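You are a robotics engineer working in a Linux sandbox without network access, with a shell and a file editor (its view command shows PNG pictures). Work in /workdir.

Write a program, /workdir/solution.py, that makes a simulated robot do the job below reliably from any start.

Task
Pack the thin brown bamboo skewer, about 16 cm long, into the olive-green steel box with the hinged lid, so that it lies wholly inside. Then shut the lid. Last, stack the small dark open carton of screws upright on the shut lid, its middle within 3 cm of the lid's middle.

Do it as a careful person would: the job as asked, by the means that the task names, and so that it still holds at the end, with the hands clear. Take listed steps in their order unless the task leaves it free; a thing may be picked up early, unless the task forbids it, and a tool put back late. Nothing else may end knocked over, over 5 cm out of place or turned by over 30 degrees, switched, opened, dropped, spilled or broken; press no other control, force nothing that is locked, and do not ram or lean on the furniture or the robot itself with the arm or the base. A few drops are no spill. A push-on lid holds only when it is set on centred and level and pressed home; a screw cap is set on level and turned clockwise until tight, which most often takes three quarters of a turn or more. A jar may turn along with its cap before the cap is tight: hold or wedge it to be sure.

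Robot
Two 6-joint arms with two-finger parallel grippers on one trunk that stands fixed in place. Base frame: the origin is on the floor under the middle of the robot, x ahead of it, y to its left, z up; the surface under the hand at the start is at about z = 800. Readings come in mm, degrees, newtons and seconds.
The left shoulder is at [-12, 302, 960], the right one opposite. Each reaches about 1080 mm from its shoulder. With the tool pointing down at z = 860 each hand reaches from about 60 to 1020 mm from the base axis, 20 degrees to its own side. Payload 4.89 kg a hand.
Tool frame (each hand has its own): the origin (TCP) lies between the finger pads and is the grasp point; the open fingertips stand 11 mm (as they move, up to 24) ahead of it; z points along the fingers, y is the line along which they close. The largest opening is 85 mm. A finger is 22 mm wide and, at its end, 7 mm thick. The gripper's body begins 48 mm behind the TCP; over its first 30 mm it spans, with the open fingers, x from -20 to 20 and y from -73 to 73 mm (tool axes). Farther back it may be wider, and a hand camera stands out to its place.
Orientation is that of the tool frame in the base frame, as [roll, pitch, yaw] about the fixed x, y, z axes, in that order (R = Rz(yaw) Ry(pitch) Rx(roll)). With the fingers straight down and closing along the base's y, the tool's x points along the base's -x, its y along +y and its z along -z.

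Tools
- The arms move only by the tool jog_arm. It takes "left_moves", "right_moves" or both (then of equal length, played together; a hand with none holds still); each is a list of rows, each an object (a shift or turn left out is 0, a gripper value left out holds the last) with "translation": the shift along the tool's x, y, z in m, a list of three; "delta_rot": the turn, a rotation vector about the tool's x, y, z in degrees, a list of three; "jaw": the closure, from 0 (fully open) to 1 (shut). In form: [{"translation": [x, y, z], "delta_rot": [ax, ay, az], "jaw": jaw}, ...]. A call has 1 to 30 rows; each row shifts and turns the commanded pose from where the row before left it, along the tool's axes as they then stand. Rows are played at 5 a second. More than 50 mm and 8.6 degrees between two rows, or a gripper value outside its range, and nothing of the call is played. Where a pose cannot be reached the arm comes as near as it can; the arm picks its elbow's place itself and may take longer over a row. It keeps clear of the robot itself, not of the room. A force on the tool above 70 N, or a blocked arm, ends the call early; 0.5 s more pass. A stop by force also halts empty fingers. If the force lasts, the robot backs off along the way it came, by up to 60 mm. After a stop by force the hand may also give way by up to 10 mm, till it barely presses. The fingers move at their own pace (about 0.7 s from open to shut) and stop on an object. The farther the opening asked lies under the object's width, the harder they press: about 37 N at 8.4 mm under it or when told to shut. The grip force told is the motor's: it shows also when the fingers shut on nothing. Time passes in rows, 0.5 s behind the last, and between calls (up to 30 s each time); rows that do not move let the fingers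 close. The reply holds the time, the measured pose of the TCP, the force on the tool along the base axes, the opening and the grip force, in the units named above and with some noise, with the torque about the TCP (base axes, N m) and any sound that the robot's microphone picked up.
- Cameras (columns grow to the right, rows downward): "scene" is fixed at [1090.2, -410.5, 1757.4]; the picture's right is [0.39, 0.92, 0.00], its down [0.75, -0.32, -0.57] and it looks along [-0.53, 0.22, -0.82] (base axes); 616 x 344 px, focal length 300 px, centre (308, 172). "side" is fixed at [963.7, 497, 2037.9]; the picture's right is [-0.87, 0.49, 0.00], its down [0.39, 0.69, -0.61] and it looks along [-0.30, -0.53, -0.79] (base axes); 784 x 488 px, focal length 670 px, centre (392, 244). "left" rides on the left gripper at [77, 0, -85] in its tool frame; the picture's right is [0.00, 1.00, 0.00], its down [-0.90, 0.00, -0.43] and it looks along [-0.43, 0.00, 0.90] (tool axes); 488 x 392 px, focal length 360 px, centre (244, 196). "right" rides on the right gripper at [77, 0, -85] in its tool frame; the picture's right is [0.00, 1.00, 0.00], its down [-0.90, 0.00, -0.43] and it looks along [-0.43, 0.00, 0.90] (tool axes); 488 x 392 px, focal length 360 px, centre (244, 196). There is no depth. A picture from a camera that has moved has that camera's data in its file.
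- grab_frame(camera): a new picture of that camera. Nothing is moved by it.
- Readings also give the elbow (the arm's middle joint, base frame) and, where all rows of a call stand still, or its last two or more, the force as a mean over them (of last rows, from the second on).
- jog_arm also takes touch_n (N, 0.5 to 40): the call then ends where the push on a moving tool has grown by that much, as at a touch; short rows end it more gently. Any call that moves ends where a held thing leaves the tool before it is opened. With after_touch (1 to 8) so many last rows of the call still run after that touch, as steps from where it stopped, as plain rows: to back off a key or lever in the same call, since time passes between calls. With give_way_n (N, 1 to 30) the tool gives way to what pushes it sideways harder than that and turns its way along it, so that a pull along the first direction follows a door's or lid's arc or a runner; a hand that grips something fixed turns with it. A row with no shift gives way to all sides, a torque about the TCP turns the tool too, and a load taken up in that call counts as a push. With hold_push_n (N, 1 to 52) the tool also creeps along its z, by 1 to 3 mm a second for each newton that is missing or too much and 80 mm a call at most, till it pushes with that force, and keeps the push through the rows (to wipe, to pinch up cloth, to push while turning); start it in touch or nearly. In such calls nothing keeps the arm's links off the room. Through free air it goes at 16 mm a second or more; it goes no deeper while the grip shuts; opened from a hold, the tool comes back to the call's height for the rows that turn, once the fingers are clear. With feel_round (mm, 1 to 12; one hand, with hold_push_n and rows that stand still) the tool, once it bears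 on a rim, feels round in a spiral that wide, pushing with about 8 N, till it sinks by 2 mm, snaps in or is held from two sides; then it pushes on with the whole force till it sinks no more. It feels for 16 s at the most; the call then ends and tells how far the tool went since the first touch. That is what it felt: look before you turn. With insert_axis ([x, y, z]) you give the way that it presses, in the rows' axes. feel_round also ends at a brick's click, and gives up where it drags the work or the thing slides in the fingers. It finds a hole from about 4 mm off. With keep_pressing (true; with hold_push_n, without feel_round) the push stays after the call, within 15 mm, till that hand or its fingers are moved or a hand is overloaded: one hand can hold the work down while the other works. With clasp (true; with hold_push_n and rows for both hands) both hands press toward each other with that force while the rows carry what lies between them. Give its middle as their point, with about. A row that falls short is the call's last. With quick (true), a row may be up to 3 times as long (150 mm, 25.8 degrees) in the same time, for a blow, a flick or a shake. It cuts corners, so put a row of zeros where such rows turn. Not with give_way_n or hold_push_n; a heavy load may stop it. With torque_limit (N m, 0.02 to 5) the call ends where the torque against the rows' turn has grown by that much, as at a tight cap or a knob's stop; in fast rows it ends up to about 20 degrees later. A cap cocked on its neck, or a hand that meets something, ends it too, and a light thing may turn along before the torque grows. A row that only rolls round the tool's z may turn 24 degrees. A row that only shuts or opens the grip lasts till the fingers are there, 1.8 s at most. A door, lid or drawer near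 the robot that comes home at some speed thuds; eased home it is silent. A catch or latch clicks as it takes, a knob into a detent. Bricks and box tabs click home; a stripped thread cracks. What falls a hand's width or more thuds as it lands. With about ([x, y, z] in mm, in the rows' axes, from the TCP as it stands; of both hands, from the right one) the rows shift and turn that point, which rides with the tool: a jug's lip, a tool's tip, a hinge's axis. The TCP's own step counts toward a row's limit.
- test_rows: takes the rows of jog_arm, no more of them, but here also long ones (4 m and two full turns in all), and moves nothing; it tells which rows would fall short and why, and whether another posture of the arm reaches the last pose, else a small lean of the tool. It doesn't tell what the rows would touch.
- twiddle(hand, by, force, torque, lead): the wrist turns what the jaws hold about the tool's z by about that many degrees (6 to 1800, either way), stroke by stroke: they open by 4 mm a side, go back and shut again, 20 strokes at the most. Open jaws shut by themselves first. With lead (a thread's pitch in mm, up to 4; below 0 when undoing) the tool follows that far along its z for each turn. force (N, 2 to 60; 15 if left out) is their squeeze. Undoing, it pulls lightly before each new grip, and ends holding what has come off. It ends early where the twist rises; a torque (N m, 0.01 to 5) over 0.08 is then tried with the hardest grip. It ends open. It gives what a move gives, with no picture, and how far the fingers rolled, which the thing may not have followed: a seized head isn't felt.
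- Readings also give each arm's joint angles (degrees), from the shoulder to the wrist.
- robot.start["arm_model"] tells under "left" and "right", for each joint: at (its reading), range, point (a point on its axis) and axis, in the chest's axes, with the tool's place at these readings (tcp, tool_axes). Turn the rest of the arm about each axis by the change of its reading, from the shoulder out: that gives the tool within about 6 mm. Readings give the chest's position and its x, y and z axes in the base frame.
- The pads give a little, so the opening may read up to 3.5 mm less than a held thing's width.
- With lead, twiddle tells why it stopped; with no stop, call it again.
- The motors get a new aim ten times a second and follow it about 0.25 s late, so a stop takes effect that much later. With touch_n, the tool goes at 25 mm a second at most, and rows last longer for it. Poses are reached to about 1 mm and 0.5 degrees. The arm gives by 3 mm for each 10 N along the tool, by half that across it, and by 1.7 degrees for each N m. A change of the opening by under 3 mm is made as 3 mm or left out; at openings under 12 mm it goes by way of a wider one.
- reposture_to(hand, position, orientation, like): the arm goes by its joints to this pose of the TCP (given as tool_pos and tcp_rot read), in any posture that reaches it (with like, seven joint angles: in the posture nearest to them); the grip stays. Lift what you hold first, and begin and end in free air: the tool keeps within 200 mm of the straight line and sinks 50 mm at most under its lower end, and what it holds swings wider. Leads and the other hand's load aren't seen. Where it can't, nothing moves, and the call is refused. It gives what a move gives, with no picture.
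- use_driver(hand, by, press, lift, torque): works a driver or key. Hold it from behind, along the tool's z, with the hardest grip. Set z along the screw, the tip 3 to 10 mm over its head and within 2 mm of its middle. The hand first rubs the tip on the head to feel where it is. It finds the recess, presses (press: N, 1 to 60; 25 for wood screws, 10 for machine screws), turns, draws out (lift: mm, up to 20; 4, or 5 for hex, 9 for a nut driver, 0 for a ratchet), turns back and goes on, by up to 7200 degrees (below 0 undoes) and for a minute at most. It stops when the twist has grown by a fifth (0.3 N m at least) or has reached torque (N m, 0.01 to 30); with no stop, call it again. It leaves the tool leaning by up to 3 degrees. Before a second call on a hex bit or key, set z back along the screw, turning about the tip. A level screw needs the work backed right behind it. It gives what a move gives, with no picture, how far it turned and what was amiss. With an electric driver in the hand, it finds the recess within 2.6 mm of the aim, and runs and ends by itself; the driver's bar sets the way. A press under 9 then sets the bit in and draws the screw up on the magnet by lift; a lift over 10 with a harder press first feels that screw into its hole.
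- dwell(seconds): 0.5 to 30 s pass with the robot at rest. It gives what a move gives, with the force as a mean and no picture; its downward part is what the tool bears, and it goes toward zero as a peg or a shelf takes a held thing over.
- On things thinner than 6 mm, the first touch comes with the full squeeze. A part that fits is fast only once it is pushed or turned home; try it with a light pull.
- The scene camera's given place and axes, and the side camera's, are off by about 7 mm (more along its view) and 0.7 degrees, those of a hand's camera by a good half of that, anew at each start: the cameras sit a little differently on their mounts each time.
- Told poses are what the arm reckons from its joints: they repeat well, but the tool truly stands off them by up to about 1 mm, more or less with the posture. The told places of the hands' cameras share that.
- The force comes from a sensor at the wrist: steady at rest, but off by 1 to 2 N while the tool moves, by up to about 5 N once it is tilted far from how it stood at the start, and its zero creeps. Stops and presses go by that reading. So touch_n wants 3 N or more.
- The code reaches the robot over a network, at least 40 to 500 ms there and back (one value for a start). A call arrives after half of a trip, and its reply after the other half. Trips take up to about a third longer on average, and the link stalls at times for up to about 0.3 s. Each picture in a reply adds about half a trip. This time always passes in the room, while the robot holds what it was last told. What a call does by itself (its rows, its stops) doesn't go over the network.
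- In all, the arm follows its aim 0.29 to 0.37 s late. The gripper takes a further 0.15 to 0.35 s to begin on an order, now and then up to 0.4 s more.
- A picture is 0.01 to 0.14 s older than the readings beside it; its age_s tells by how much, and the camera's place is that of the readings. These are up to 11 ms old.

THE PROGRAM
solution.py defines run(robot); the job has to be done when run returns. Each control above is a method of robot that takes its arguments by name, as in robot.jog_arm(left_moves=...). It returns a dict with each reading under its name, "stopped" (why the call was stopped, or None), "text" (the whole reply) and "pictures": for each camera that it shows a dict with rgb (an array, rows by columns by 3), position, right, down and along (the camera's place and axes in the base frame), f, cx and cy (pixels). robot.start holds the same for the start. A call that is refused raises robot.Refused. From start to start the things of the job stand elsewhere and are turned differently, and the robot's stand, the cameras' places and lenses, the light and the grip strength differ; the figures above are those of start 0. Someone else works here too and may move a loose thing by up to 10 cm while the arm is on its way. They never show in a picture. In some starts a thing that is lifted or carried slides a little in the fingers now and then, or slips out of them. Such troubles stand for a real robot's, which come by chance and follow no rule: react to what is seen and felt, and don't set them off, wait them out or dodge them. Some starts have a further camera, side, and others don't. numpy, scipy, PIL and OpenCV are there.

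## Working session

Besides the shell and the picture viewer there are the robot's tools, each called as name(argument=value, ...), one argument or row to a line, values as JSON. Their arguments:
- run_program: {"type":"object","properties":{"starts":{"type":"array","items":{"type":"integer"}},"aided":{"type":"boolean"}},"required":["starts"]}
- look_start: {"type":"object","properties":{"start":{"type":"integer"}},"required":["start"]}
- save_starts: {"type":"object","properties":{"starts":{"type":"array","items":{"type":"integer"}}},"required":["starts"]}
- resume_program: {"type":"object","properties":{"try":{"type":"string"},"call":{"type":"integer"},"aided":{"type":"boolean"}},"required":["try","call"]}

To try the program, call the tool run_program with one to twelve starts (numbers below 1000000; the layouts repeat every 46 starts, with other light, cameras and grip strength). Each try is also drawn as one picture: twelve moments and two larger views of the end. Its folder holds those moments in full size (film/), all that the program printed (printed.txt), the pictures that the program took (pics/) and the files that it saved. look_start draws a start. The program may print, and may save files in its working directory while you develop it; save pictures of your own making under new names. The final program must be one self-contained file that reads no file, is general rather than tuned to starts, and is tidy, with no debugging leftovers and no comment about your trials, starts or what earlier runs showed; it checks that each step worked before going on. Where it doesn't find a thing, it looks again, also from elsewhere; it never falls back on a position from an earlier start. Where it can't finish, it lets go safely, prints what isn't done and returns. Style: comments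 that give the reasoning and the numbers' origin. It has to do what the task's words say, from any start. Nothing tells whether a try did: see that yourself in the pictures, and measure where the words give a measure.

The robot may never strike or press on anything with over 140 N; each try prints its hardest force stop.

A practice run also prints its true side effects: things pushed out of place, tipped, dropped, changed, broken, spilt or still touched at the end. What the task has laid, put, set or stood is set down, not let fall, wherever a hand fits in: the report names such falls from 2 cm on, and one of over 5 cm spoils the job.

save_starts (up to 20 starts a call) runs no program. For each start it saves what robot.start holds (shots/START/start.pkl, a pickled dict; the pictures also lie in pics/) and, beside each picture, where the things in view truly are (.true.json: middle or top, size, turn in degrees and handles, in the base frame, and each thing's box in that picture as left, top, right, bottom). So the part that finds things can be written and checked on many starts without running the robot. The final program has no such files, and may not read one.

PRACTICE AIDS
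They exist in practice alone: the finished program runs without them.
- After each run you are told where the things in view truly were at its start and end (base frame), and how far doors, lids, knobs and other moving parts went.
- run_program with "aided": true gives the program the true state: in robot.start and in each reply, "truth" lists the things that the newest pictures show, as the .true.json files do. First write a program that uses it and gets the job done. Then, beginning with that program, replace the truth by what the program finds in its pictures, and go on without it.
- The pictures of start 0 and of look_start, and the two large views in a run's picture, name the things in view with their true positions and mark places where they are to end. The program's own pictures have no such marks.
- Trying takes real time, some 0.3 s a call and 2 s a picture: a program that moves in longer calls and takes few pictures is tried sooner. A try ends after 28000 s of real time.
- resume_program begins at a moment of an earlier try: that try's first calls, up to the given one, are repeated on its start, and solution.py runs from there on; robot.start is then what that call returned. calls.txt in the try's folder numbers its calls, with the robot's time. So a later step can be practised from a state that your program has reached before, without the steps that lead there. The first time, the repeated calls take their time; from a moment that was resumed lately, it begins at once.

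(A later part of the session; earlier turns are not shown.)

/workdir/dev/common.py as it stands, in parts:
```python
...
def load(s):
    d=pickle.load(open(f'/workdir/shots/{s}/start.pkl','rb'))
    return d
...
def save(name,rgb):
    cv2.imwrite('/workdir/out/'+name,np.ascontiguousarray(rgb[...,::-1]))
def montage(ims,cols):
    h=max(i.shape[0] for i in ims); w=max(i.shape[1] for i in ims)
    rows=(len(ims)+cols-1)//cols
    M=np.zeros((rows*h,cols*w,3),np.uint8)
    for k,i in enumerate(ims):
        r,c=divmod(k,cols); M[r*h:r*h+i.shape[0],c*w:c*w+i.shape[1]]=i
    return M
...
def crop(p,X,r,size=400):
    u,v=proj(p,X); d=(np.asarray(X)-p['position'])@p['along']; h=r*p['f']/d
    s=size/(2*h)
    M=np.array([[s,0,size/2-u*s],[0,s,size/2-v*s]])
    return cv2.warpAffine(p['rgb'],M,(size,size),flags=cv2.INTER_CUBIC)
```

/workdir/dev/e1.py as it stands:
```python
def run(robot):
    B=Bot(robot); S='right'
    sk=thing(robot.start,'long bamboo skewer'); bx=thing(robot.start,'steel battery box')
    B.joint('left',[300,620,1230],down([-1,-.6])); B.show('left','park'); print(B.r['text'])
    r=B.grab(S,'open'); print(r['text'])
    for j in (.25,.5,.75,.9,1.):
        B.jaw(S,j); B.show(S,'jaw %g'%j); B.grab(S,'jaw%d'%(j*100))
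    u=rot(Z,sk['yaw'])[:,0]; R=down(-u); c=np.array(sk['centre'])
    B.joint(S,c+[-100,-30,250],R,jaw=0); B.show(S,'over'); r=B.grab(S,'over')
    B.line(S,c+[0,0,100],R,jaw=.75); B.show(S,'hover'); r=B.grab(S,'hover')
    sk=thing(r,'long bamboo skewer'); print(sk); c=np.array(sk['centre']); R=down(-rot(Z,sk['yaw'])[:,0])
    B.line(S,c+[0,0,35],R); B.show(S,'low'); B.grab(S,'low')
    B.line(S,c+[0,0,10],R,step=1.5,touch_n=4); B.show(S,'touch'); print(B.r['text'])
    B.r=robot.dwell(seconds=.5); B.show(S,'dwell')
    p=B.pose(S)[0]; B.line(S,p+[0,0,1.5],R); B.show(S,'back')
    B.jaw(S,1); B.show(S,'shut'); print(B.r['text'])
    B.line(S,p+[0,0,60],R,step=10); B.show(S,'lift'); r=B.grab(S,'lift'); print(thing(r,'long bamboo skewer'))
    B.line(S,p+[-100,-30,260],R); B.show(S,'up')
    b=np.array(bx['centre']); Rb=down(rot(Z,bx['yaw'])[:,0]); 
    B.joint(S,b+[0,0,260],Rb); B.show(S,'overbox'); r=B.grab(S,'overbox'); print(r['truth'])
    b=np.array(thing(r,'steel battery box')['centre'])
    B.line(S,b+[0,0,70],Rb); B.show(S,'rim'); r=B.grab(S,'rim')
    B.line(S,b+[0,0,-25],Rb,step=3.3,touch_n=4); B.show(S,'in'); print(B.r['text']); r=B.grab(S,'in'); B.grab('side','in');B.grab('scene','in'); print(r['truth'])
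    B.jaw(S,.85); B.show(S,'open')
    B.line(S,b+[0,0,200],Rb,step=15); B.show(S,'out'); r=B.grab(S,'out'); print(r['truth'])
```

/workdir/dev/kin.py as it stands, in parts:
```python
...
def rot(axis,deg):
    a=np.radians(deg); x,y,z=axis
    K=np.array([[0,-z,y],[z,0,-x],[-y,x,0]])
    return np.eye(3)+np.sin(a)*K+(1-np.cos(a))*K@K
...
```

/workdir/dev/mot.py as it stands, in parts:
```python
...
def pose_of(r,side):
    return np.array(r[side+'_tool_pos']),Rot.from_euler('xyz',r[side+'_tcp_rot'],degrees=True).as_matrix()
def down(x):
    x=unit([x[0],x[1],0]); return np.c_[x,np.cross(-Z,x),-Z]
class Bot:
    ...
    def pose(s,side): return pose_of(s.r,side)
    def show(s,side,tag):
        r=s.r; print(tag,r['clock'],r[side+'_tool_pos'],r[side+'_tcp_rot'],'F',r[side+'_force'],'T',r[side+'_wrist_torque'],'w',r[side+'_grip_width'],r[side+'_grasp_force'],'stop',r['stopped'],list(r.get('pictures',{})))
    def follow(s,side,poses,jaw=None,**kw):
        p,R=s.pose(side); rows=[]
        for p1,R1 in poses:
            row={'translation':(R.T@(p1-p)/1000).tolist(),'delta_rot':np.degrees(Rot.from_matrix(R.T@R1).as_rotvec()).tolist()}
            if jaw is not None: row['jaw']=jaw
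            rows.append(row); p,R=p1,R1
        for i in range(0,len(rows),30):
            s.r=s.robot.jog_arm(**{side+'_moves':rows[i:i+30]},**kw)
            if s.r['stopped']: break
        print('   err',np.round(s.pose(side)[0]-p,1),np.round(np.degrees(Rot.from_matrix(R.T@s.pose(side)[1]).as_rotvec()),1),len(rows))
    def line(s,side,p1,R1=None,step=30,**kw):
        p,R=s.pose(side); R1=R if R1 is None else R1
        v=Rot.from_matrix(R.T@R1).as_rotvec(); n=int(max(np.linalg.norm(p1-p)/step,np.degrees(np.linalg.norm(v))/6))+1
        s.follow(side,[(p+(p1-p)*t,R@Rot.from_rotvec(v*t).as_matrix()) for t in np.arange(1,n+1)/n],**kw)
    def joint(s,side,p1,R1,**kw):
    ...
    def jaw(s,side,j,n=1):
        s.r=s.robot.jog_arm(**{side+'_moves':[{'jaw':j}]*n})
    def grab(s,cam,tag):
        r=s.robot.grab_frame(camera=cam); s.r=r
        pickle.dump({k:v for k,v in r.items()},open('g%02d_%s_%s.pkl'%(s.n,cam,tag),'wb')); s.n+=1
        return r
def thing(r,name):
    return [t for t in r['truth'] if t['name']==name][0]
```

```bash
cd /workdir; ls runs/004_start2 runs/004_start2/*/; cat runs/004_start2/calls.txt | cut -c1-200; python3 -c "
import pickle,glob
d=pickle.load(open(glob.glob('runs/004_start2/**/g00*',recursive=True)[0],'rb'))
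print({k:(v if k not in('pictures','truth') else '..') for k,v in d.items()}); print({k:v for k,v in d['pictures']['right'].items() if k!='rgb'})"
```

```text
runs/004_start2:
calls.txt
film
film.png
g00_right_open.pkl
g01_right_jaw25.pkl
g02_right_jaw50.pkl
g03_right_jaw75.pkl
g04_right_jaw90.pkl
g05_right_jaw100.pkl
pics
printed.txt
solution.py

runs/004_start2/film/:
00_0s.png
01_0s.png
02_6s.png
03_6s.png
04_6s.png
05_6s.png
06_11s.png
07_11s.png
08_11s.png
09_11s.png
10_13s.png
11_13s.png

runs/004_start2/pics/:
000_left.json
000_left.png
000_right.json
000_right.png
000_scene.json
000_scene.png
000_side.json
000_side.png
002_right.json
002_right.png
005_right.json
005_right.png
007_right.json
007_right.png
009_right.json
009_right.png
012_right.json
012_right.png
014_right.json
014_right.png
1 4.0 s jog_arm
2 4.2 s grab_frame
3 5.7 s jog_arm
4 5.9 s grab_frame
5 7.5 s jog_arm
6 7.7 s grab_frame
7 9.3 s jog_arm
8 9.5 s grab_frame
9 10.8 s jog_arm
10 11.0 s grab_frame
11 12.5 s jog_arm
12 12.7 s grab_frame
{'stopped': None, 'text': 'taken', 'taken': '', 'truth': '..', 'pictures': '..'}
{'position': array([ 426.2, -247.3, 1306.8]), 'right': array([ 8.e-04,  1.e+00, -6.e-04]), 'down': array([ 9.020e-01, -5.000e-04,  4.317e-01]), 'along': array([ 4.317e-01, -9.000e-04, -9.020e-01]), 'f': 359.9, 'cx': 244.0, 'cy': 196.0, 'age_s': 0.104}
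```

```bash
cd /workdir/dev; sed -i 's/r=s.robot.grab_frame(camera=cam); s.r=r/r=s.robot.grab_frame(camera=cam); r=dict(s.r,**r)/' mot.py; sed -i 's/for j in (.25,.5,.75,.9,1.):/for j in ():/' e1.py; cat kin.py mot.py e1.py > ../solution.py
```

```text
(no output)
```

run_program(
  starts=[2],
  aided=true,
)

```text
start 2: the program ran to its end; ended at 42 s after 26 calls; force stops 0; side effects: none; picture: runs/005_start2/film.png
truly, at the start (base frame, mm): long bamboo skewer middle [896.0, -134.0, 802.0], turned -51.0 degrees; steel battery box middle [445.0, 48.0, 842.0], turned 103.0 degrees; battery box lid middle [364.0, 29.0, 949.0], turned to 105.0 degrees (shut 0.0, open 105.0); box of wood screws middle [434.0, -147.0, 826.0], turned -90.0 degrees
truly, at the end (base frame, mm): long bamboo skewer middle [897.0, -134.0, 802.0], turned -50.0 degrees; steel battery box middle [445.0, 48.0, 842.0], turned 103.0 degrees; battery box lid middle [364.0, 29.0, 949.0], turned to 105.0 degrees (shut 0.0, open 105.0); box of wood screws middle [434.0, -147.0, 826.0], turned -90.0 degrees; blue battery plug middle [685.0, 71.0, 804.0], turned 0.0 degrees; red lead of the blue battery middle [696.0, 124.0, 804.0]; black lead of the blue battery middle [706.0, 125.0, 803.0]; flight battery middle [685.0, 200.0, 814.0], turned -90.0 degrees
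truly, parts that move: battery box lid turns from 0 (shut) to 105 (open) degrees: 105 at the start, 105 to 105 on the way, 105 at the end; front left motor turns from 0 (shut) to 360 (open) degrees: -0 at the start, -0 to -0 on the way, -0 at the end; tape lock slides from 0 (shut) to 5 (open) mm: 0 at the start, 0 to 0 on the way, 0 at the end; arming switch slides from 0 (shut) to 10 (open) mm: 0 at the start, 0 to 0 on the way, 0 at the end
, 84.0, 804.0]], 'top_z': 811.0}, {'name': 'black lead of the blue battery', 'centre': [706.0, 125.0, 803.0], 'corners': [[719.0, 110.0, 802.0], [721.0, 137.0, 802.0], [689.0, 164.0, 811.0], [689.0, 84.0, 804.0]], 'top_z': 811.0}, {'name': 'flight battery', 'centre': [685.0, 200.0, 814.0], 'size': [70.0, 33.0, 28.0], 'yaw': -90.0, 'tilt': 0, 'foot_top_z': [800.0, 828.0]}, {'name': 'front left propeller', 'centre': [859.0, 107.0, 835.0], 'size': [145.0, 46.0, 7.0], 'yaw': -90.0, 'tilt': 0, 'foot_top_z': [831.0, 839.0]}, {'name': 'front left motor', 'centre': [859.0, 107.0, 827.0], 'moves': 'turns', 'axis': [0.0, 0.0, 1.0], 'pivot': [859.0, 107.0, 820.0], 'now': -0.0, 'shut_open': [0.0, 360.0]}, {'name': 'arming switch', 'centre': [679.0, 420.0, 840.0], 'handles': [[679.0, 420.0, 842.0]], 'moves': 'slides', 'axis': [0.0, -1.0, 0.0], 'now': 0.0, 'shut_open': [0.0, 10.0]}]
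open 37.6 [445.0, 47.2, 830.5] [-179.8, -0.1, 103.2] F [0.6, -0.4, 3.5] T [0.0, 0.17, 0.05] w 10.8 0.1 stop None []
   err [-1.9  1.4 -0.7] [-0.1 -0.4 -0.1] 15
out 41.5 [443.1, 49.4, 1041.3] [179.9, 0.4, 103.1] F [0.1, 0.3, -0.6] T [-0.05, 0.01, -0.03] w 12.8 0.1 stop None []
[{'name': 'long bamboo skewer', 'centre': [897.0, -134.0, 802.0], 'size': [154.0, 4.0, 4.0], 'yaw': -50.0, 'tilt': 9, 'foot_top_z': [800.0, 805.0]}, {'name': 'steel battery box', 'centre': [445.0, 48.0, 842.0], 'size': [200.0, 120.0, 85.0], 'yaw': 103.0, 'tilt': 0, 'foot_top_z': [800.0, 885.0]}, {'name': 'battery box lid', 'centre': [364.0, 29.0, 949.0], 'handles': [[327.0, 20.0, 977.0]], 'moves': 'turns', 'axis': [0.23, -0.97, 0.0], 'pivot': [383.0, 33.0, 886.0], 'now': 105.0, 'shut_open': [0.0, 105.0]}, {'name': 'box of wood screws', 'centre': [434.0, -147.0, 826.0], 'size': [112.0, 72.0, 52.0], 'yaw': -90.0, 'tilt': 0, 'foot_top_z': [800.0, 852.0]}, {'name': 'blue battery plug', 'centre': [685.0, 71.0, 804.0], 'size': [16.0, 8.0, 25.0], 'yaw': 0.0, 'tilt': 90, 'foot_top_z': [800.0, 808.0]}, {'name': 'red lead of the blue battery', 'centre': [696.0, 124.0, 804.0], 'corners': [[715.0, 117.0, 802.0], [714.0, 132.0, 802.0], [681.0, 164.0, 811.0], [681.0, 84.0, 804.0]], 'top_z': 811.0}, {'name': 'black lead of the blue battery', 'centre': [706.0, 125.0, 803.0], 'corners': [[719.0, 110.0, 802.0], [721.0, 137.0, 802.0], [689.0, 164.0, 811.0], [689.0, 84.0, 804.0]], 'top_z': 811.0}, {'name': 'flight battery', 'centre': [685.0, 200.0, 814.0], 'size': [70.0, 33.0, 28.0], 'yaw': -90.0, 'tilt': 0, 'foot_top_z': [800.0, 828.0]}]
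```

```bash
cd /workdir; grep -v -E "^(left_|right_|chest|clock|\[\{)" runs/005_start2/printed.txt | cut -c1-260; cd dev; cat >> common.py <<'EOF'
def grabs(run):
    return {os.path.basename(f)[:-4]:pickle.load(open(f,'rb')) for f in sorted(glob.glob(f'/workdir/runs/{run}*/g*.pkl'))}
def label(im,t):
    im=im.copy(); cv2.putText(im,t,(4,16),0,.5,(255,0,0),1,cv2.LINE_AA); return im
EOF
python3 -c "
from common import *
G=grabs('005')
save('z.png',montage([label(list(g['pictures'].values())[0]['rgb'][:392,:616],k) if 'side' not in k and 'scene' not in k else crop(list(g['pictures'].values())[0],[445,48,880],150,392) for k,g in G.items()],4))
"
```

```text
   q [ 24. -11.  81.  71.  90.  24.] [-65. -26.  97.  71.  90. -34.]
   err [-1.  -0.1  0.2] [-0.1  0.1  0.2] 16
park 4.0 [299.0, 619.9, 1230.2] [179.9, -0.1, -149.2] F [0.1, -0.2, 0.0] T [0.04, 0.02, 0.0] w 85.2 0.0 stop None []
left joints allow a turn about the tool's z of: [140.0, -210.0]
taken
   q [ 5. -4. 82. 78. 90.  5.] [ 9. 40. 48. 88. 90. 60.]
   err [-0.2  0.7  0.2] [ 0.3  0.  -0.1] 10
over 7.1 [795.8, -163.3, 1052.2] [-179.7, 0.0, 129.1] F [-0.5, -0.9, 0.5] T [0.15, -0.08, 0.0] w 85.2 0.1 stop None []
   err [0.4 0.1 0.2] [-0.2  0.  -0.2] 7
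hover 9.6 [896.4, -133.9, 902.2] [179.8, 0.0, 129.2] F [0.1, -0.6, -0.2] T [0.08, 0.01, 0.01] w 21.5 0.1 stop None []
{'name': 'long bamboo skewer', 'centre': [896.0, -134.0, 802.0], 'size': [154.0, 4.0, 4.0], 'yaw': -51.0, 'tilt': 0, 'foot_top_z': [800.0, 804.0]}
   err [ 0.1 -0.3  0.1] [-0.1  0.1  0.4] 3
low 11.4 [896.1, -134.3, 837.1] [179.9, -0.1, 128.6] F [-0.3, 0.1, 0.1] T [0.01, -0.04, -0.03] w 21.5 0.1 stop None []
   err [ 0.5 -0.1 13.4] [-0.1 -0.   0.3] 17
touch 14.4 [896.5, -134.1, 825.4] [179.9, 0.0, 128.7] F [0.3, -0.1, 0.6] T [0.03, 0.05, 0.0] w 21.5 0.0 stop stopped in row 10 (right hand): the force on the tool changed by as much as was asked; the commanded pose now lies on the row's line, as far along as t
right joints allow a turn about the tool's z of: [110.0, -230.0]
stopped in row 10 (right hand): the force on the tool changed by as much as was asked; the commanded pose now lies on the row's line, as far along as the tool got
dwell 15.7 [896.5, -134.1, 825.4] [179.8, 0.0, 128.7] F [0.3, 0.0, 0.4] T [0.01, 0.06, 0.0] w 21.5 0.0 stop None []
   err [-0.1 -0.1 -0.4] [ 0.4  0.1 -0.2] 1
back 16.7 [896.4, -134.2, 826.5] [-179.6, -0.1, 129.2] F [0.6, 0.1, 0.2] T [-0.02, 0.09, -0.01] w 21.5 0.0 stop None []
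shut 18.1 [896.6, -134.2, 828.1] [-179.7, 0.0, 129.2] F [0.3, 0.1, 2.3] T [0.03, 0.04, 0.0] w 0.0 31.4 stop None []
right joints allow a turn about the tool's z of: [110.0, -230.0]
   err [-0.6 -0.2 -1.7] [-0.2  0.  -0.2] 6
lift 20.1 [895.9, -134.3, 883.7] [179.8, 0.0, 129.2] F [0.4, -0.5, 0.2] T [0.06, 0.06, -0.02] w 0.0 31.1 stop None []
{'name': 'long bamboo skewer', 'centre': [897.0, -134.0, 802.0], 'size': [154.0, 4.0, 4.0], 'yaw': -50.0, 'tilt': 9, 'foot_top_z': [800.0, 805.0]}
   err [0.2 0.5 0.1] [ 0.1 -0.  -0.2] 8
up 22.9 [796.7, -163.6, 1085.5] [-179.9, 0.0, 129.2] F [-0.2, 0.1, -0.1] T [-0.03, -0.01, -0.01] w 0.0 31.7 stop None []
   q [ 9. 41. 42. 83. 90. 60.] [ 38.  14.  81.  94.  90. 115.]
   err [ 0.9  2.4 -0.4] [-0.2  0.1  0.4] 12
overbox 26.1 [445.9, 50.4, 1101.6] [179.8, -0.1, 102.6] F [0.7, -0.3, 0.0] T [0.06, 0.1, -0.02] w 0.0 31.5 stop None []
   err [-0.9 -0.4  0.3] [ 0.2 -0.  -0.1] 7
rim 28.7 [444.1, 47.6, 912.3] [-179.8, 0.0, 103.1] F [0.0, 0.1, 1.0] T [-0.02, -0.02, -0.01] w 0.0 31.7 stop None []
   err [-0.1 -0.7 12.3] [ 0.3 -0.  -0.1] 29
in 35.2 [444.9, 47.3, 829.3] [-179.7, 0.0, 103.1] F [0.5, -0.2, 0.7] T [0.0, 0.02, 0.01] w 0.0 31.6 stop stopped in row 27 (right hand): the force on the tool changed by as much as was asked; the commanded pose now lies on the row's line, as far along as the t
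right joints allow a turn about the tool's z of: [60.0, -290.0]
stopped in row 27 (right hand): the force on the tool changed by as much as was asked; the commanded pose now lies on the row's line, as far along as the tool got
open 37.6 [445.0, 47.2, 830.5] [-179.8, -0.1, 103.2] F [0.6, -0.4, 3.5] T [0.0, 0.17, 0.05] w 10.8 0.1 stop None []
   err [-1.9  1.4 -0.7] [-0.1 -0.4 -0.1] 15
out 41.5 [443.1, 49.4, 1041.3] [179.9, 0.4, 103.1] F [0.1, 0.3, -0.6] T [-0.05, 0.01, -0.03] w 12.8 0.1 stop None []
```

View /workdir/out/z.png

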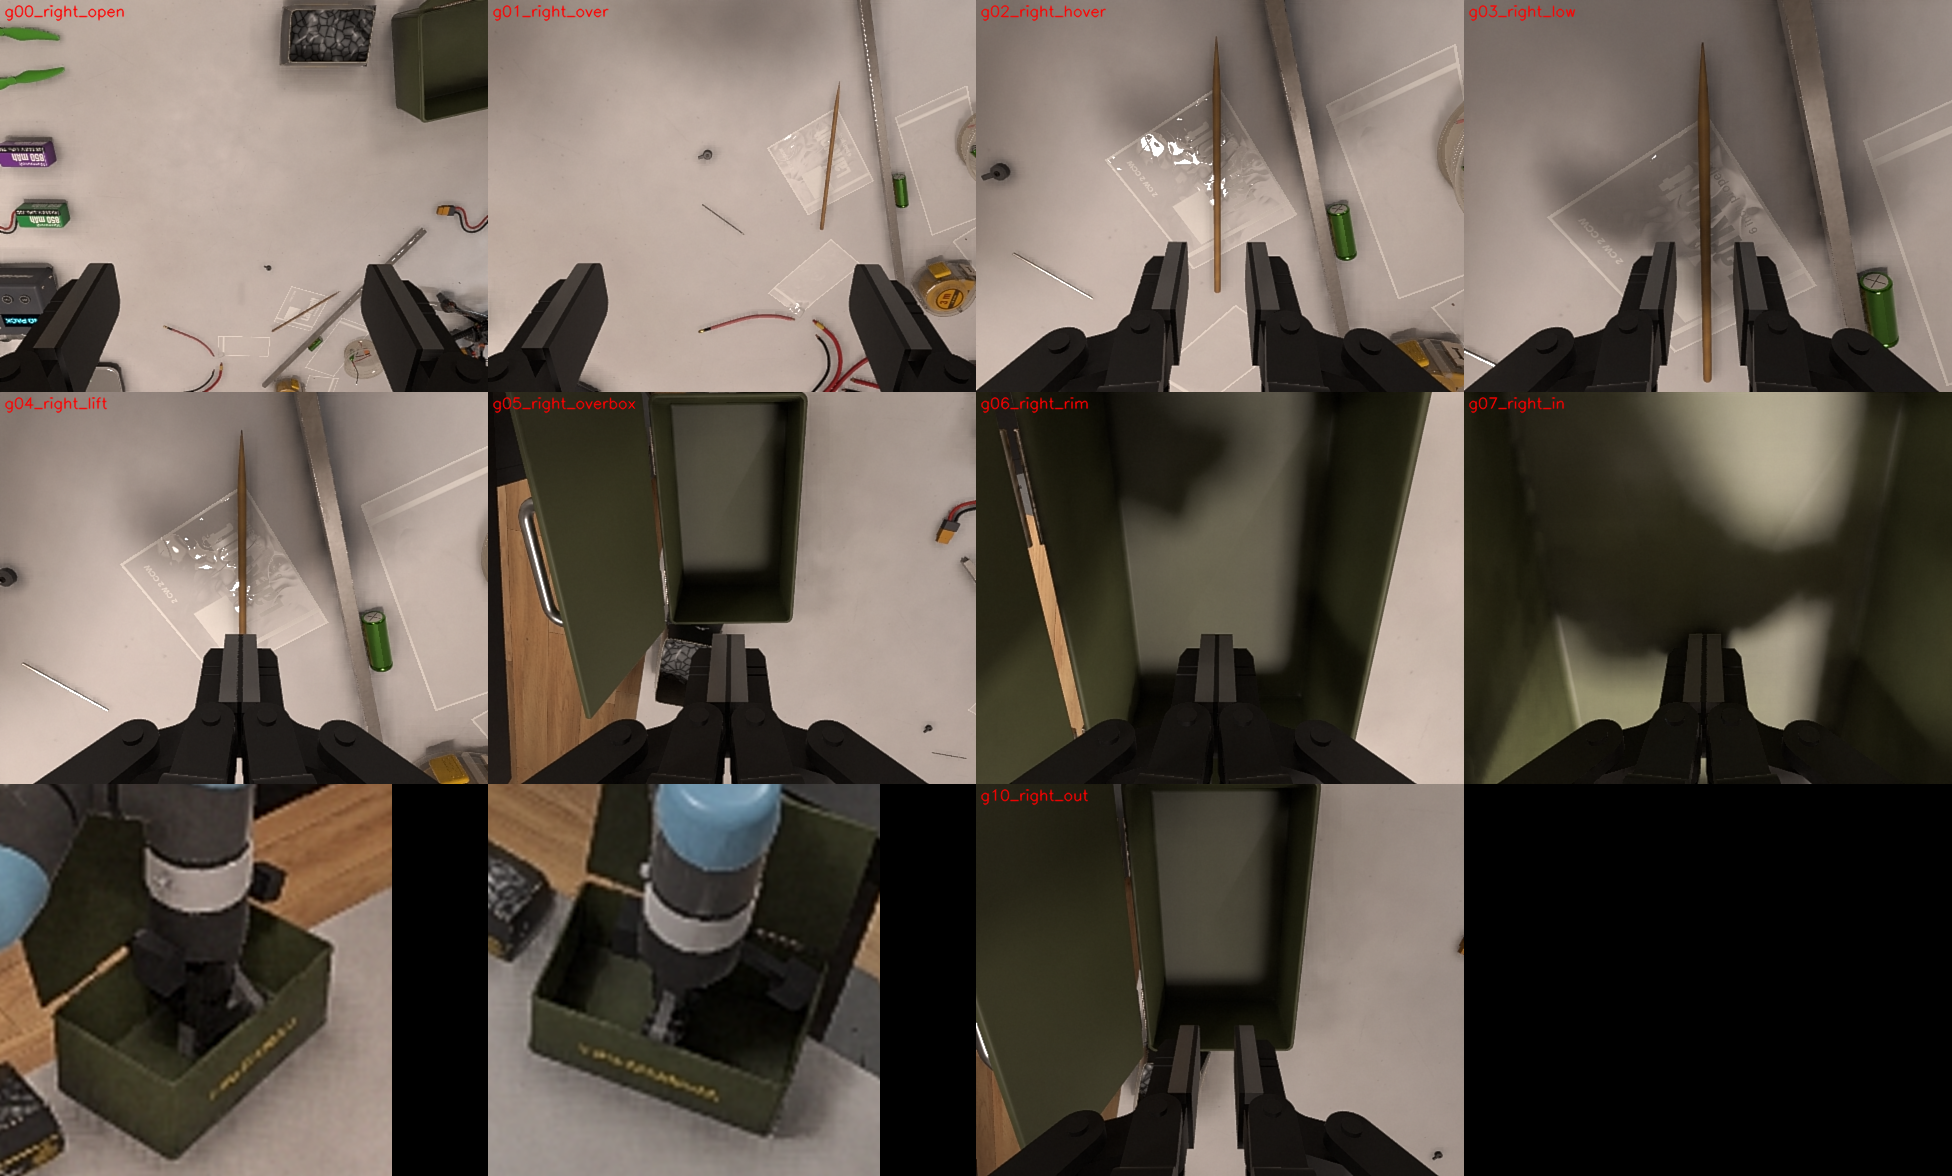

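```bash
cd /workdir/dev; python3 - <<'EOF'
s=open('mot.py').read()
s=s.replace("s.n=0\n","s.n=0; s.cmd={k:pose_of(s.r,k) for k in('left','right')}\n")
s=s.replace("p,R=s.pose(side); rows=[]","p,R=s.cmd[side]; rows=[]")
s=s.replace("        print('   err'","        s.cmd[side]=(p,R)\n        if s.r['stopped']: s.cmd[side]=s.pose(side)\n        print('   err'")
s=s.replace("p,R=s.pose(side); R1=R if","p,R=s.cmd[side]; R1=R if")
s=s.replace("'stop',r['stopped'],list(r.get('pictures',{})))","'stop',(r['stopped'] or '')[:90],[l for l in r['text'].split('\\n') if 'sound' in l or 'heard' in l])")
open('mot.py','w').write(s)
EOF
cat > e2.py <<'EOF'
def brief(r): print('   ',[{k:v for k,v in t.items() if k in('centre','yaw','tilt','now','handles','foot_top_z')} for t in r['truth'] if t['name'] in('long bamboo skewer','steel battery box','battery box lid','box of wood screws')])
def run(robot):
    B=Bot(robot); S='right'
    sk=thing(robot.start,'long bamboo skewer'); bx=thing(robot.start,'steel battery box')
    B.joint('left',[300,620,1230],down([-1,-.6]))
    u=rot(Z,sk['yaw'])[:,0]; R=down(-u); c=np.array(sk['centre'])
    B.joint(S,c+[-100,-30,250],R,jaw=.75)
    B.line(S,c+[0,0,32],R); B.show(S,'low')
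    B.line(S,c+[0,0,15],R,step=1.5,touch_n=4); B.show(S,'touch')
    for k in range(4):
        B.line(S,B.cmd[S][0]-[0,0,.7]); B.show(S,'press')
        if B.r[S+'_force'][2]>2.5: break
    B.jaw(S,1); B.show(S,'shut')
    p=B.cmd[S][0]
    B.line(S,p+[0,0,60],R,step=10); B.show(S,'lift'); r=B.grab(S,'lift'); brief(r)
    B.line(S,p+[-100,-30,260],R); B.show(S,'up')
    b=np.array(bx['centre']); Rb=down(rot(Z,bx['yaw'])[:,0]); 
    B.joint(S,b+[0,0,260],Rb); B.show(S,'overbox'); r=B.grab(S,'overbox'); brief(r)
    B.line(S,b+[0,0,70],Rb); B.show(S,'rim')
    B.line(S,b+[0,0,-25],Rb,step=3.3,touch_n=4); B.show(S,'in'); r=B.grab(S,'in'); brief(r)
    B.line(S,B.cmd[S][0]+[0,0,2],Rb)
    B.jaw(S,.8); B.show(S,'open')
    B.line(S,b+[0,0,230],Rb,step=15); B.show(S,'out'); r=B.grab(S,'out'); brief(r)
    Rx=rot(Z,bx['yaw']); ax=Rx[:,0]; n=-Rx[:,1]; o=b*[1,1,0]+[0,0,800]
    def lid(a,beta):
        t=np.radians(a); h=o+n*(-63+103*np.cos(t)-32*np.sin(t))+Z*(86+103*np.sin(t)+32*np.cos(t))
        R=rot(ax,-beta)@down(ax); return h-12*R[:,2],R
    p,R=lid(105,25); print(R[:,2],n)
    B.line(S,p-80*R[:,2],R,jaw=.65); B.show(S,'prelid'); r=B.grab(S,'prelid')
    B.line(S,p,R,step=4,touch_n=4); B.show(S,'atlid'); r=B.grab(S,'atlid'); brief(r); B.grab('scene','atlid')
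    B.jaw(S,1); B.show(S,'shut'); r=B.grab(S,'griplid'); brief(r)
    a0=105
    for a1 in (90,75,60,45,30,15,0):
        B.follow(S,[lid(a,a*35/105-10) for a in np.linspace(a0,a1,6)[1:]]); B.show(S,'lid%d'%a1); a0=a1
        if a1 in(60,30,0): r=B.grab(S,'lid%d'%a1); brief(r)
    B.jaw(S,.65); B.show(S,'open')
    B.line(S,b+[0,0,230],Rb,step=15); r=B.grab(S,'shutlid'); brief(r)
    ct=thing(r,'box of wood screws'); c=np.array(ct['centre']); Rc=down(-rot(Z,ct['yaw'])[:,0])
    B.line(S,c+[0,0,200],Rc,jaw=0); r=B.grab(S,'overcarton')
    B.line(S,c+[0,0,60],Rc); r=B.grab(S,'nearcarton')
    B.line(S,c+[0,0,-2],Rc,step=4,touch_n=4); B.show(S,'atcarton'); r=B.grab(S,'atcarton'); brief(r)
    B.jaw(S,1); B.show(S,'shut')
    B.line(S,c+[0,0,160],Rc,step=15); B.show(S,'lift'); r=B.grab(S,'liftcarton'); brief(r)
    g=o-n*15
    B.line(S,g+[0,0,186],Rb,step=15); B.show(S,'overlid'); r=B.grab(S,'overlid'); brief(r)
    B.line(S,g+[0,0,105],Rb,step=3,touch_n=4); B.show(S,'onlid'); r=B.grab(S,'onlid'); brief(r); B.grab('scene','onlid')
    B.jaw(S,0); B.show(S,'open')
    B.line(S,g+[0,0,280],Rb,step=15); B.show(S,'end'); r=B.grab(S,'end'); brief(r)
EOF
cat kin.py mot.py e2.py > ../solution.py
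```

```text
(no output)
```

run_program(
  starts=[2],
  aided=true,
)

```text
start 2: the program ran to its end; ended at 104 s after 56 calls; force stops 0; side effects: none; picture: runs/006_start2/film.png
truly, at the start (base frame, mm): long bamboo skewer middle [896.0, -134.0, 802.0], turned -51.0 degrees; steel battery box middle [445.0, 48.0, 842.0], turned 103.0 degrees; battery box lid middle [364.0, 29.0, 949.0], turned to 105.0 degrees (shut 0.0, open 105.0); box of wood screws middle [434.0, -147.0, 826.0], turned -90.0 degrees
truly, at the end (base frame, mm): long bamboo skewer middle [449.0, 44.0, 806.0], turned -77.0 degrees; steel battery box middle [450.0, 48.0, 842.0], turned 104.0 degrees; battery box lid middle [452.0, 49.0, 890.0], turned to -0.0 degrees (shut 0.0, open 105.0); box of wood screws middle [435.0, 45.0, 917.0], turned -77.0 degrees; blue battery plug middle [685.0, 71.0, 804.0], turned 0.0 degrees; red lead of the blue battery middle [696.0, 124.0, 804.0]; black lead of the blue battery middle [706.0, 125.0, 803.0]; flight battery middle [685.0, 200.0, 814.0], turned -90.0 degrees
truly, parts that move: battery box lid turns from 0 (shut) to 105 (open) degrees: 105 at the start, -0 to 105 on the way, -0 at the end; front left motor turns from 0 (shut) to 360 (open) degrees: -0 at the start, -0 to -0 on the way, -0 at the end; tape lock slides from 0 (shut) to 5 (open) mm: 0 at the start, 0 to 0 on the way, 0 at the end; arming switch slides from 0 (shut) to 10 (open) mm: 0 at the start, 0 to 0 on the way, 0 at the end; flight camera turns from 0 (shut) to 50 (open) degrees: 17 at the start, 17 to 17 on the way, 17 at the end; pitch stick turns from -26 (shut) to 26 (open) degrees: 0 at the start, 0 to 0 on the way, 0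 at the end
 56.0, 919.0]], 'now': -0.0}, {'centre': [434.0, -147.0, 826.0], 'yaw': -90.0, 'tilt': 0, 'foot_top_z': [800.0, 852.0]}]
shut 85.2 [434.2, -146.5, 823.9] [179.6, -0.4, 89.9] F [1.0, -0.3, -0.2] T [0.05, 0.1, 0.0] w 72.0 38.5 stop  []
   err [-0.6 -0.1 -0.7] [-0.4  0.3  0.1] 11
lift 88.2 [433.4, -147.1, 985.3] [179.6, -0.3, 89.9] F [-0.3, 0.0, -5.9] T [0.01, -0.05, -0.02] w 72.0 38.5 stop  []
    [{'centre': [446.0, 43.0, 806.0], 'yaw': -77.0, 'tilt': 17, 'foot_top_z': [804.0, 809.0]}, {'centre': [446.0, 47.0, 842.0], 'yaw': 103.0, 'tilt': 0, 'foot_top_z': [800.0, 885.0]}, {'centre': [448.0, 48.0, 890.0], 'handles': [[485.0, 56.0, 919.0]], 'now': -0.0}, {'centre': [433.0, -148.0, 988.0], 'yaw': -90.0, 'tilt': 0, 'foot_top_z': [961.0, 1014.0]}]
   err [-0.2  0.5 -0.6] [-0.5  0.1 -0.1] 13
overlid 92.0 [430.2, 45.1, 985.4] [179.5, -0.1, 103.1] F [0.3, -0.5, -5.7] T [0.09, 0.02, 0.0] w 72.0 38.7 stop  []
    [{'centre': [446.0, 43.0, 806.0], 'yaw': -77.0, 'tilt': 17, 'foot_top_z': [804.0, 809.0]}, {'centre': [446.0, 47.0, 842.0], 'yaw': 103.0, 'tilt': 0, 'foot_top_z': [800.0, 885.0]}, {'centre': [448.0, 48.0, 890.0], 'handles': [[485.0, 56.0, 919.0]], 'now': -0.0}, {'centre': [430.0, 44.0, 987.0], 'yaw': -77.0, 'tilt': 0, 'foot_top_z': [961.0, 1014.0]}]
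   err [ 0.2  0.2 10.1] [-0.5  0.1 -0.1] 28
onlid 98.5 [430.6, 44.8, 915.1] [179.5, -0.1, 103.1] F [0.5, 0.1, -5.5] T [0.01, 0.11, -0.02] w 72.0 39.3 stop stopped in row 27 (right hand): the force on the tool changed by as much as was asked; the []
    [{'centre': [446.0, 43.0, 806.0], 'yaw': -77.0, 'tilt': 17, 'foot_top_z': [804.0, 809.0]}, {'centre': [446.0, 47.0, 842.0], 'yaw': 103.0, 'tilt': 0, 'foot_top_z': [800.0, 885.0]}, {'centre': [448.0, 48.0, 890.0], 'handles': [[485.0, 56.0, 919.0]], 'now': -0.0}, {'centre': [431.0, 44.0, 917.0], 'yaw': -77.0, 'tilt': 0, 'foot_top_z': [891.0, 943.0]}]
open 100.6 [430.3, 44.9, 915.2] [179.5, -0.1, 103.1] F [-1.7, -0.1, -0.3] T [0.03, 0.06, 0.0] w 85.2 0.1 stop  []
   err [ 0.1 -0.2  0.1] [ 0.1 -0.1 -0.1] 11
end 103.6 [430.5, 44.4, 1080.1] [-179.9, 0.1, 103.1] F [0.7, -0.3, -0.7] T [0.05, 0.11, -0.01] w 85.2 0.1 stop  []
    [{'centre': [449.0, 44.0, 806.0], 'yaw': -77.0, 'tilt': 9, 'foot_top_z': [804.0, 809.0]}, {'centre': [450.0, 48.0, 842.0], 'yaw': 104.0, 'tilt': 0, 'foot_top_z': [800.0, 885.0]}, {'centre': [452.0, 49.0, 890.0], 'handles': [[489.0, 57.0, 919.0]], 'now': -0.0}, {'centre': [435.0, 45.0, 917.0], 'yaw': -77.0, 'tilt': 0, 'foot_top_z': [891.0, 943.0]}]
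```

```bash
cd /workdir; grep -v -E "^(   err|   q)" runs/006_start2/printed.txt | sed "s/'centre'//g; s/'foot_top_z'/ft/g; s/\.0\b//g; s/stop  \[\]//" | cut -c1-230 | head -48; cd dev; python3 -c "
from common import *
G=grabs('006')
save('z.png',montage([label(list(g['pictures'].values())[0]['rgb'][:392,:616],k) if 'side' not in k and 'scene' not in k else crop(list(g['pictures'].values())[0],[445,48,920],150,392) for k,g in G.items()],5))
"
```

```text
low 10.4 [895.6, -134.9, 835.3] [180, 0, 128.8] F [0.4, 0.6, -0.3] T [-0.07, 0.07, -0.02] w 21.5 0 
touch 13.1 [895.4, -134.5, 825.5] [180, 0.1, 128.8] F [0.3, 0.4, 0.6] T [-0.05, 0.04, -0.02] w 21.5 0 stop stopped in row 10 (right hand): the force on the tool changed by as much as was asked; the []
press 14.1 [895.4, -134.5, 825.5] [179.9, 0.1, 128.8] F [0.5, 0.4, 2.3] T [-0.07, 0.07, -0.02] w 21.5 0.1 
press 15.1 [895.4, -134.5, 825.5] [180, 0.1, 128.8] F [0.6, 0.1, 3.2] T [-0.02, 0.05, -0.02] w 21.5 0.1 
shut 20.9 [895.3, -134.5, 825.6] [179.9, 0.1, 128.8] F [0.7, 0, 4.4] T [0, 0.11, -0.01] w 4 13.4 
lift 24 [895.7, -134.2, 883.4] [179.9, 0.1, 129.3] F [0, 0.1, -0.3] T [-0.01, 0.01, 0.01] w 4 12.7 
    [{: [898, -137, 866], 'yaw': -51, 'tilt': 22, ft: [858, 874]}, {: [445, 48, 842], 'yaw': 103, 'tilt': 0, ft: [800, 885]}, {: [364, 29, 949], 'handles': [[327, 20, 977]], 'now': 105}, {: [434, -147, 826], 'yaw': -90, 'tilt': 0,
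up 26.8 [795.6, -164.9, 1083] [179.8, 0.1, 129.3] F [0.9, -0.2, 0.1] T [0.04, 0.13, -0.03] w 4 12.8 
overbox 30.1 [444.2, 46.4, 1101] [179.9, 0.2, 103.2] F [0.6, 0.2, -0.6] T [-0.01, 0.09, -0.01] w 4 13.5 
    [{: [444, 43, 1084], 'yaw': -77, 'tilt': 22, ft: [1076, 1092]}, {: [445, 48, 842], 'yaw': 103, 'tilt': 0, ft: [800, 885]}, {: [364, 29, 949], 'handles': [[327, 20, 977]], 'now': 105}, {: [434, -147, 826], 'yaw': -90, 'tilt': 0
rim 32.7 [444.4, 46.7, 911.2] [-179.9, 0.1, 103.3] F [-0.1, -0.4, 0.4] T [0.05, -0.01, -0.01] w 4 12.9 
in 38.8 [444.4, 46.7, 830.5] [-179.7, 0.1, 103.3] F [0.6, -0.1, 1.6] T [0, 0.12, 0] w 4 13.1 stop stopped in row 27 (right hand): the force on the tool changed by as much as was asked; the []
    [{: [445, 43, 813], 'yaw': -77, 'tilt': 22, ft: [805, 822]}, {: [445, 48, 842], 'yaw': 104, 'tilt': 0, ft: [800, 885]}, {: [364, 28, 949], 'handles': [[327, 20, 977]], 'now': 105}, {: [434, -147, 826], 'yaw': -90, 'tilt': 0, f
open 41.6 [444.6, 46.8, 832.9] [179.9, -0.1, 102.8] F [1.4, 0.7, 0.5] T [-0.08, 0.12, -0.01] w 16.8 0.1 
out 45.6 [444.1, 47.5, 1072.5] [179.7, -0.1, 102.8] F [0.2, 0.2, -0.2] T [-0.03, 0.05, -0.02] w 16.8 0 
    [{: [444, 43, 806], 'yaw': -77, 'tilt': 17, ft: [804, 809]}, {: [444, 48, 842], 'yaw': 103, 'tilt': 0, ft: [800, 885]}, {: [364, 28, 949], 'handles': [[327, 19, 977]], 'now': 105}, {: [434, -147, 826], 'yaw': -90, 'tilt': 0, f
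[ 0.41178658  0.09506842 -0.90630779] [ 0.97437006  0.22495105 -0.        ]
prelid 47.9 [289, 12.1, 1060.4] [154.5, -0.3, 103] F [2.7, 0.2, -0.1] T [0.01, 0.31, 0] w 30 0 
atlid 53.1 [322.3, 19.8, 988] [154.7, -0.3, 103] F [1.3, 0.3, 0.5] T [-0.05, 0.17, -0.02] w 30 0 
    [{: [444, 43, 806], 'yaw': -77, 'tilt': 17, ft: [804, 809]}, {: [444, 48, 842], 'yaw': 103, 'tilt': 0, ft: [800, 885]}, {: [364, 28, 949], 'handles': [[327, 20, 978]], 'now': 104.5}, {: [434, -147, 826], 'yaw': -90, 'tilt': 0,
shut 55.4 [322.6, 19.8, 988.1] [154.6, -0.3, 102.8] F [3.5, -0.5, 1.5] T [0.04, 0.18, -0.11] w 7.5 38.5 
    [{: [444, 43, 806], 'yaw': -77, 'tilt': 17, ft: [804, 809]}, {: [444, 48, 843], 'yaw': 104, 'tilt': 0, ft: [800, 885]}, {: [363, 28, 949], 'handles': [[326, 19, 977]], 'now': 105}, {: [434, -147, 826], 'yaw': -90, 'tilt': 0, f
lid90 57.5 [347.8, 25.6, 999.9] [159.9, -0.3, 102.7] F [0.5, 1.5, -1] T [-0.06, 0.22, -0.08] w 7.5 38.9 
lid75 59.4 [375.7, 32.2, 1005.2] [164.6, -0.2, 102.7] F [0.6, 1.1, -1.3] T [0, 0.25, 0] w 7.5 38.4 
lid60 61.2 [404.4, 39, 1002.9] [169.9, -0.2, 102.9] F [-1.3, 1.9, -1.6] T [0.04, 0.11, -0.01] w 7.5 39 
    [{: [444, 43, 806], 'yaw': -77, 'tilt': 17, ft: [804, 809]}, {: [444, 48, 842], 'yaw': 104, 'tilt': 0, ft: [800, 885]}, {: [412, 40, 945], 'handles': [[405, 38, 992]], 'now': 60.4}, {: [434, -147, 826], 'yaw': -90, 'tilt': 0, 
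lid45 63.3 [430.9, 44.8, 993.5] [174.7, -0.3, 103.1] F [-0.2, -1.2, -0.3] T [0.03, 0.09, 0.02] w 7.5 39.3 
lid30 65.2 [454.7, 50.4, 977.7] [179.8, -0.4, 103.2] F [-0.9, 2.3, -0.7] T [0.09, 0.02, 0] w 7.5 39 
    [{: [445, 43, 806], 'yaw': -77, 'tilt': 17, ft: [804, 809]}, {: [445, 47, 842], 'yaw': 104, 'tilt': 0, ft: [800, 885]}, {: [437, 45, 922], 'handles': [[454, 49, 967]], 'now': 30.4}, {: [434, -147, 826], 'yaw': -90, 'tilt': 0, 
lid15 67.3 [473.3, 54.7, 956.5] [-175.6, -0.4, 102.9] F [-1.3, 0.5, -0.9] T [-0.01, 0.02, 0.11] w 7.5 39 
lid0 69.1 [486.2, 57.9, 931] [-170.4, -0.1, 103] F [-0.9, 0.4, -1.3] T [-0.07, 0.12, 0.19] w 7.5 38.7 
    [{: [446, 43, 806], 'yaw': -77, 'tilt': 17, ft: [804, 809]}, {: [446, 47, 842], 'yaw': 103, 'tilt': 0, ft: [800, 885]}, {: [448, 48, 891], 'handles': [[484, 56, 920]], 'now': 0.9}, {: [434, -147, 826], 'yaw': -90, 'tilt': 0, f
open 70.9 [486.2, 57.9, 931.1] [-170.5, -0.1, 102.9] F [-0.2, 0, 0.2] T [0.01, -0.01, 0.01] w 30 0 stop  ['heard: thud']
    [{: [446, 43, 806], 'yaw': -77, 'tilt': 17, ft: [804, 809]}, {: [446, 47, 842], 'yaw': 103, 'tilt': 0, ft: [800, 885]}, {: [448, 48, 890], 'handles': [[485, 56, 919]], 'now': -0}, {: [434, -147, 826], 'yaw': -90, 'tilt': 0, ft
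atcarton 82.8 [434.4, -146.5, 823.8] [179.6, -0.3, 89.9] F [0.9, 0.4, -0.2] T [-0.03, 0.13, -0.02] w 85.2 0.1 
    [{: [446, 43, 806], 'yaw': -77, 'tilt': 17, ft: [804, 809]}, {: [446, 47, 842], 'yaw': 103, 'tilt': 0, ft: [800, 885]}, {: [448, 48, 890], 'handles': [[485, 56, 919]], 'now': -0}, {: [434, -147, 826], 'yaw': -90, 'tilt': 0, ft
shut 85.2 [434.2, -146.5, 823.9] [179.6, -0.4, 89.9] F [1, -0.3, -0.2] T [0.05, 0.1, 0] w 72 38.5 
lift 88.2 [433.4, -147.1, 985.3] [179.6, -0.3, 89.9] F [-0.3, 0, -5.9] T [0.01, -0.05, -0.02] w 72 38.5 
    [{: [446, 43, 806], 'yaw': -77, 'tilt': 17, ft: [804, 809]}, {: [446, 47, 842], 'yaw': 103, 'tilt': 0, ft: [800, 885]}, {: [448, 48, 890], 'handles': [[485, 56, 919]], 'now': -0}, {: [433, -148, 988], 'yaw': -90, 'tilt': 0, ft
overlid 92 [430.2, 45.1, 985.4] [179.5, -0.1, 103.1] F [0.3, -0.5, -5.7] T [0.09, 0.02, 0] w 72 38.7 
    [{: [446, 43, 806], 'yaw': -77, 'tilt': 17, ft: [804, 809]}, {: [446, 47, 842], 'yaw': 103, 'tilt': 0, ft: [800, 885]}, {: [448, 48, 890], 'handles': [[485, 56, 919]], 'now': -0}, {: [430, 44, 987], 'yaw': -77, 'tilt': 0, ft: 
onlid 98.5 [430.6, 44.8, 915.1] [179.5, -0.1, 103.1] F [0.5, 0.1, -5.5] T [0.01, 0.11, -0.02] w 72 39.3 stop stopped in row 27 (right hand): the force on the tool changed by as much as was asked; the []
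    [{: [446, 43, 806], 'yaw': -77, 'tilt': 17, ft: [804, 809]}, {: [446, 47, 842], 'yaw': 103, 'tilt': 0, ft: [800, 885]}, {: [448, 48, 890], 'handles': [[485, 56, 919]], 'now': -0}, {: [431, 44, 917], 'yaw': -77, 'tilt': 0, ft: 
open 100.6 [430.3, 44.9, 915.2] [179.5, -0.1, 103.1] F [-1.7, -0.1, -0.3] T [0.03, 0.06, 0] w 85.2 0.1 
end 103.6 [430.5, 44.4, 1080.1] [-179.9, 0.1, 103.1] F [0.7, -0.3, -0.7] T [0.05, 0.11, -0.01] w 85.2 0.1 
    [{: [449, 44, 806], 'yaw': -77, 'tilt': 9, ft: [804, 809]}, {: [450, 48, 842], 'yaw': 104, 'tilt': 0, ft: [800, 885]}, {: [452, 49, 890], 'handles': [[489, 57, 919]], 'now': -0}, {: [435, 45, 917], 'yaw': -77, 'tilt': 0, ft: [
```

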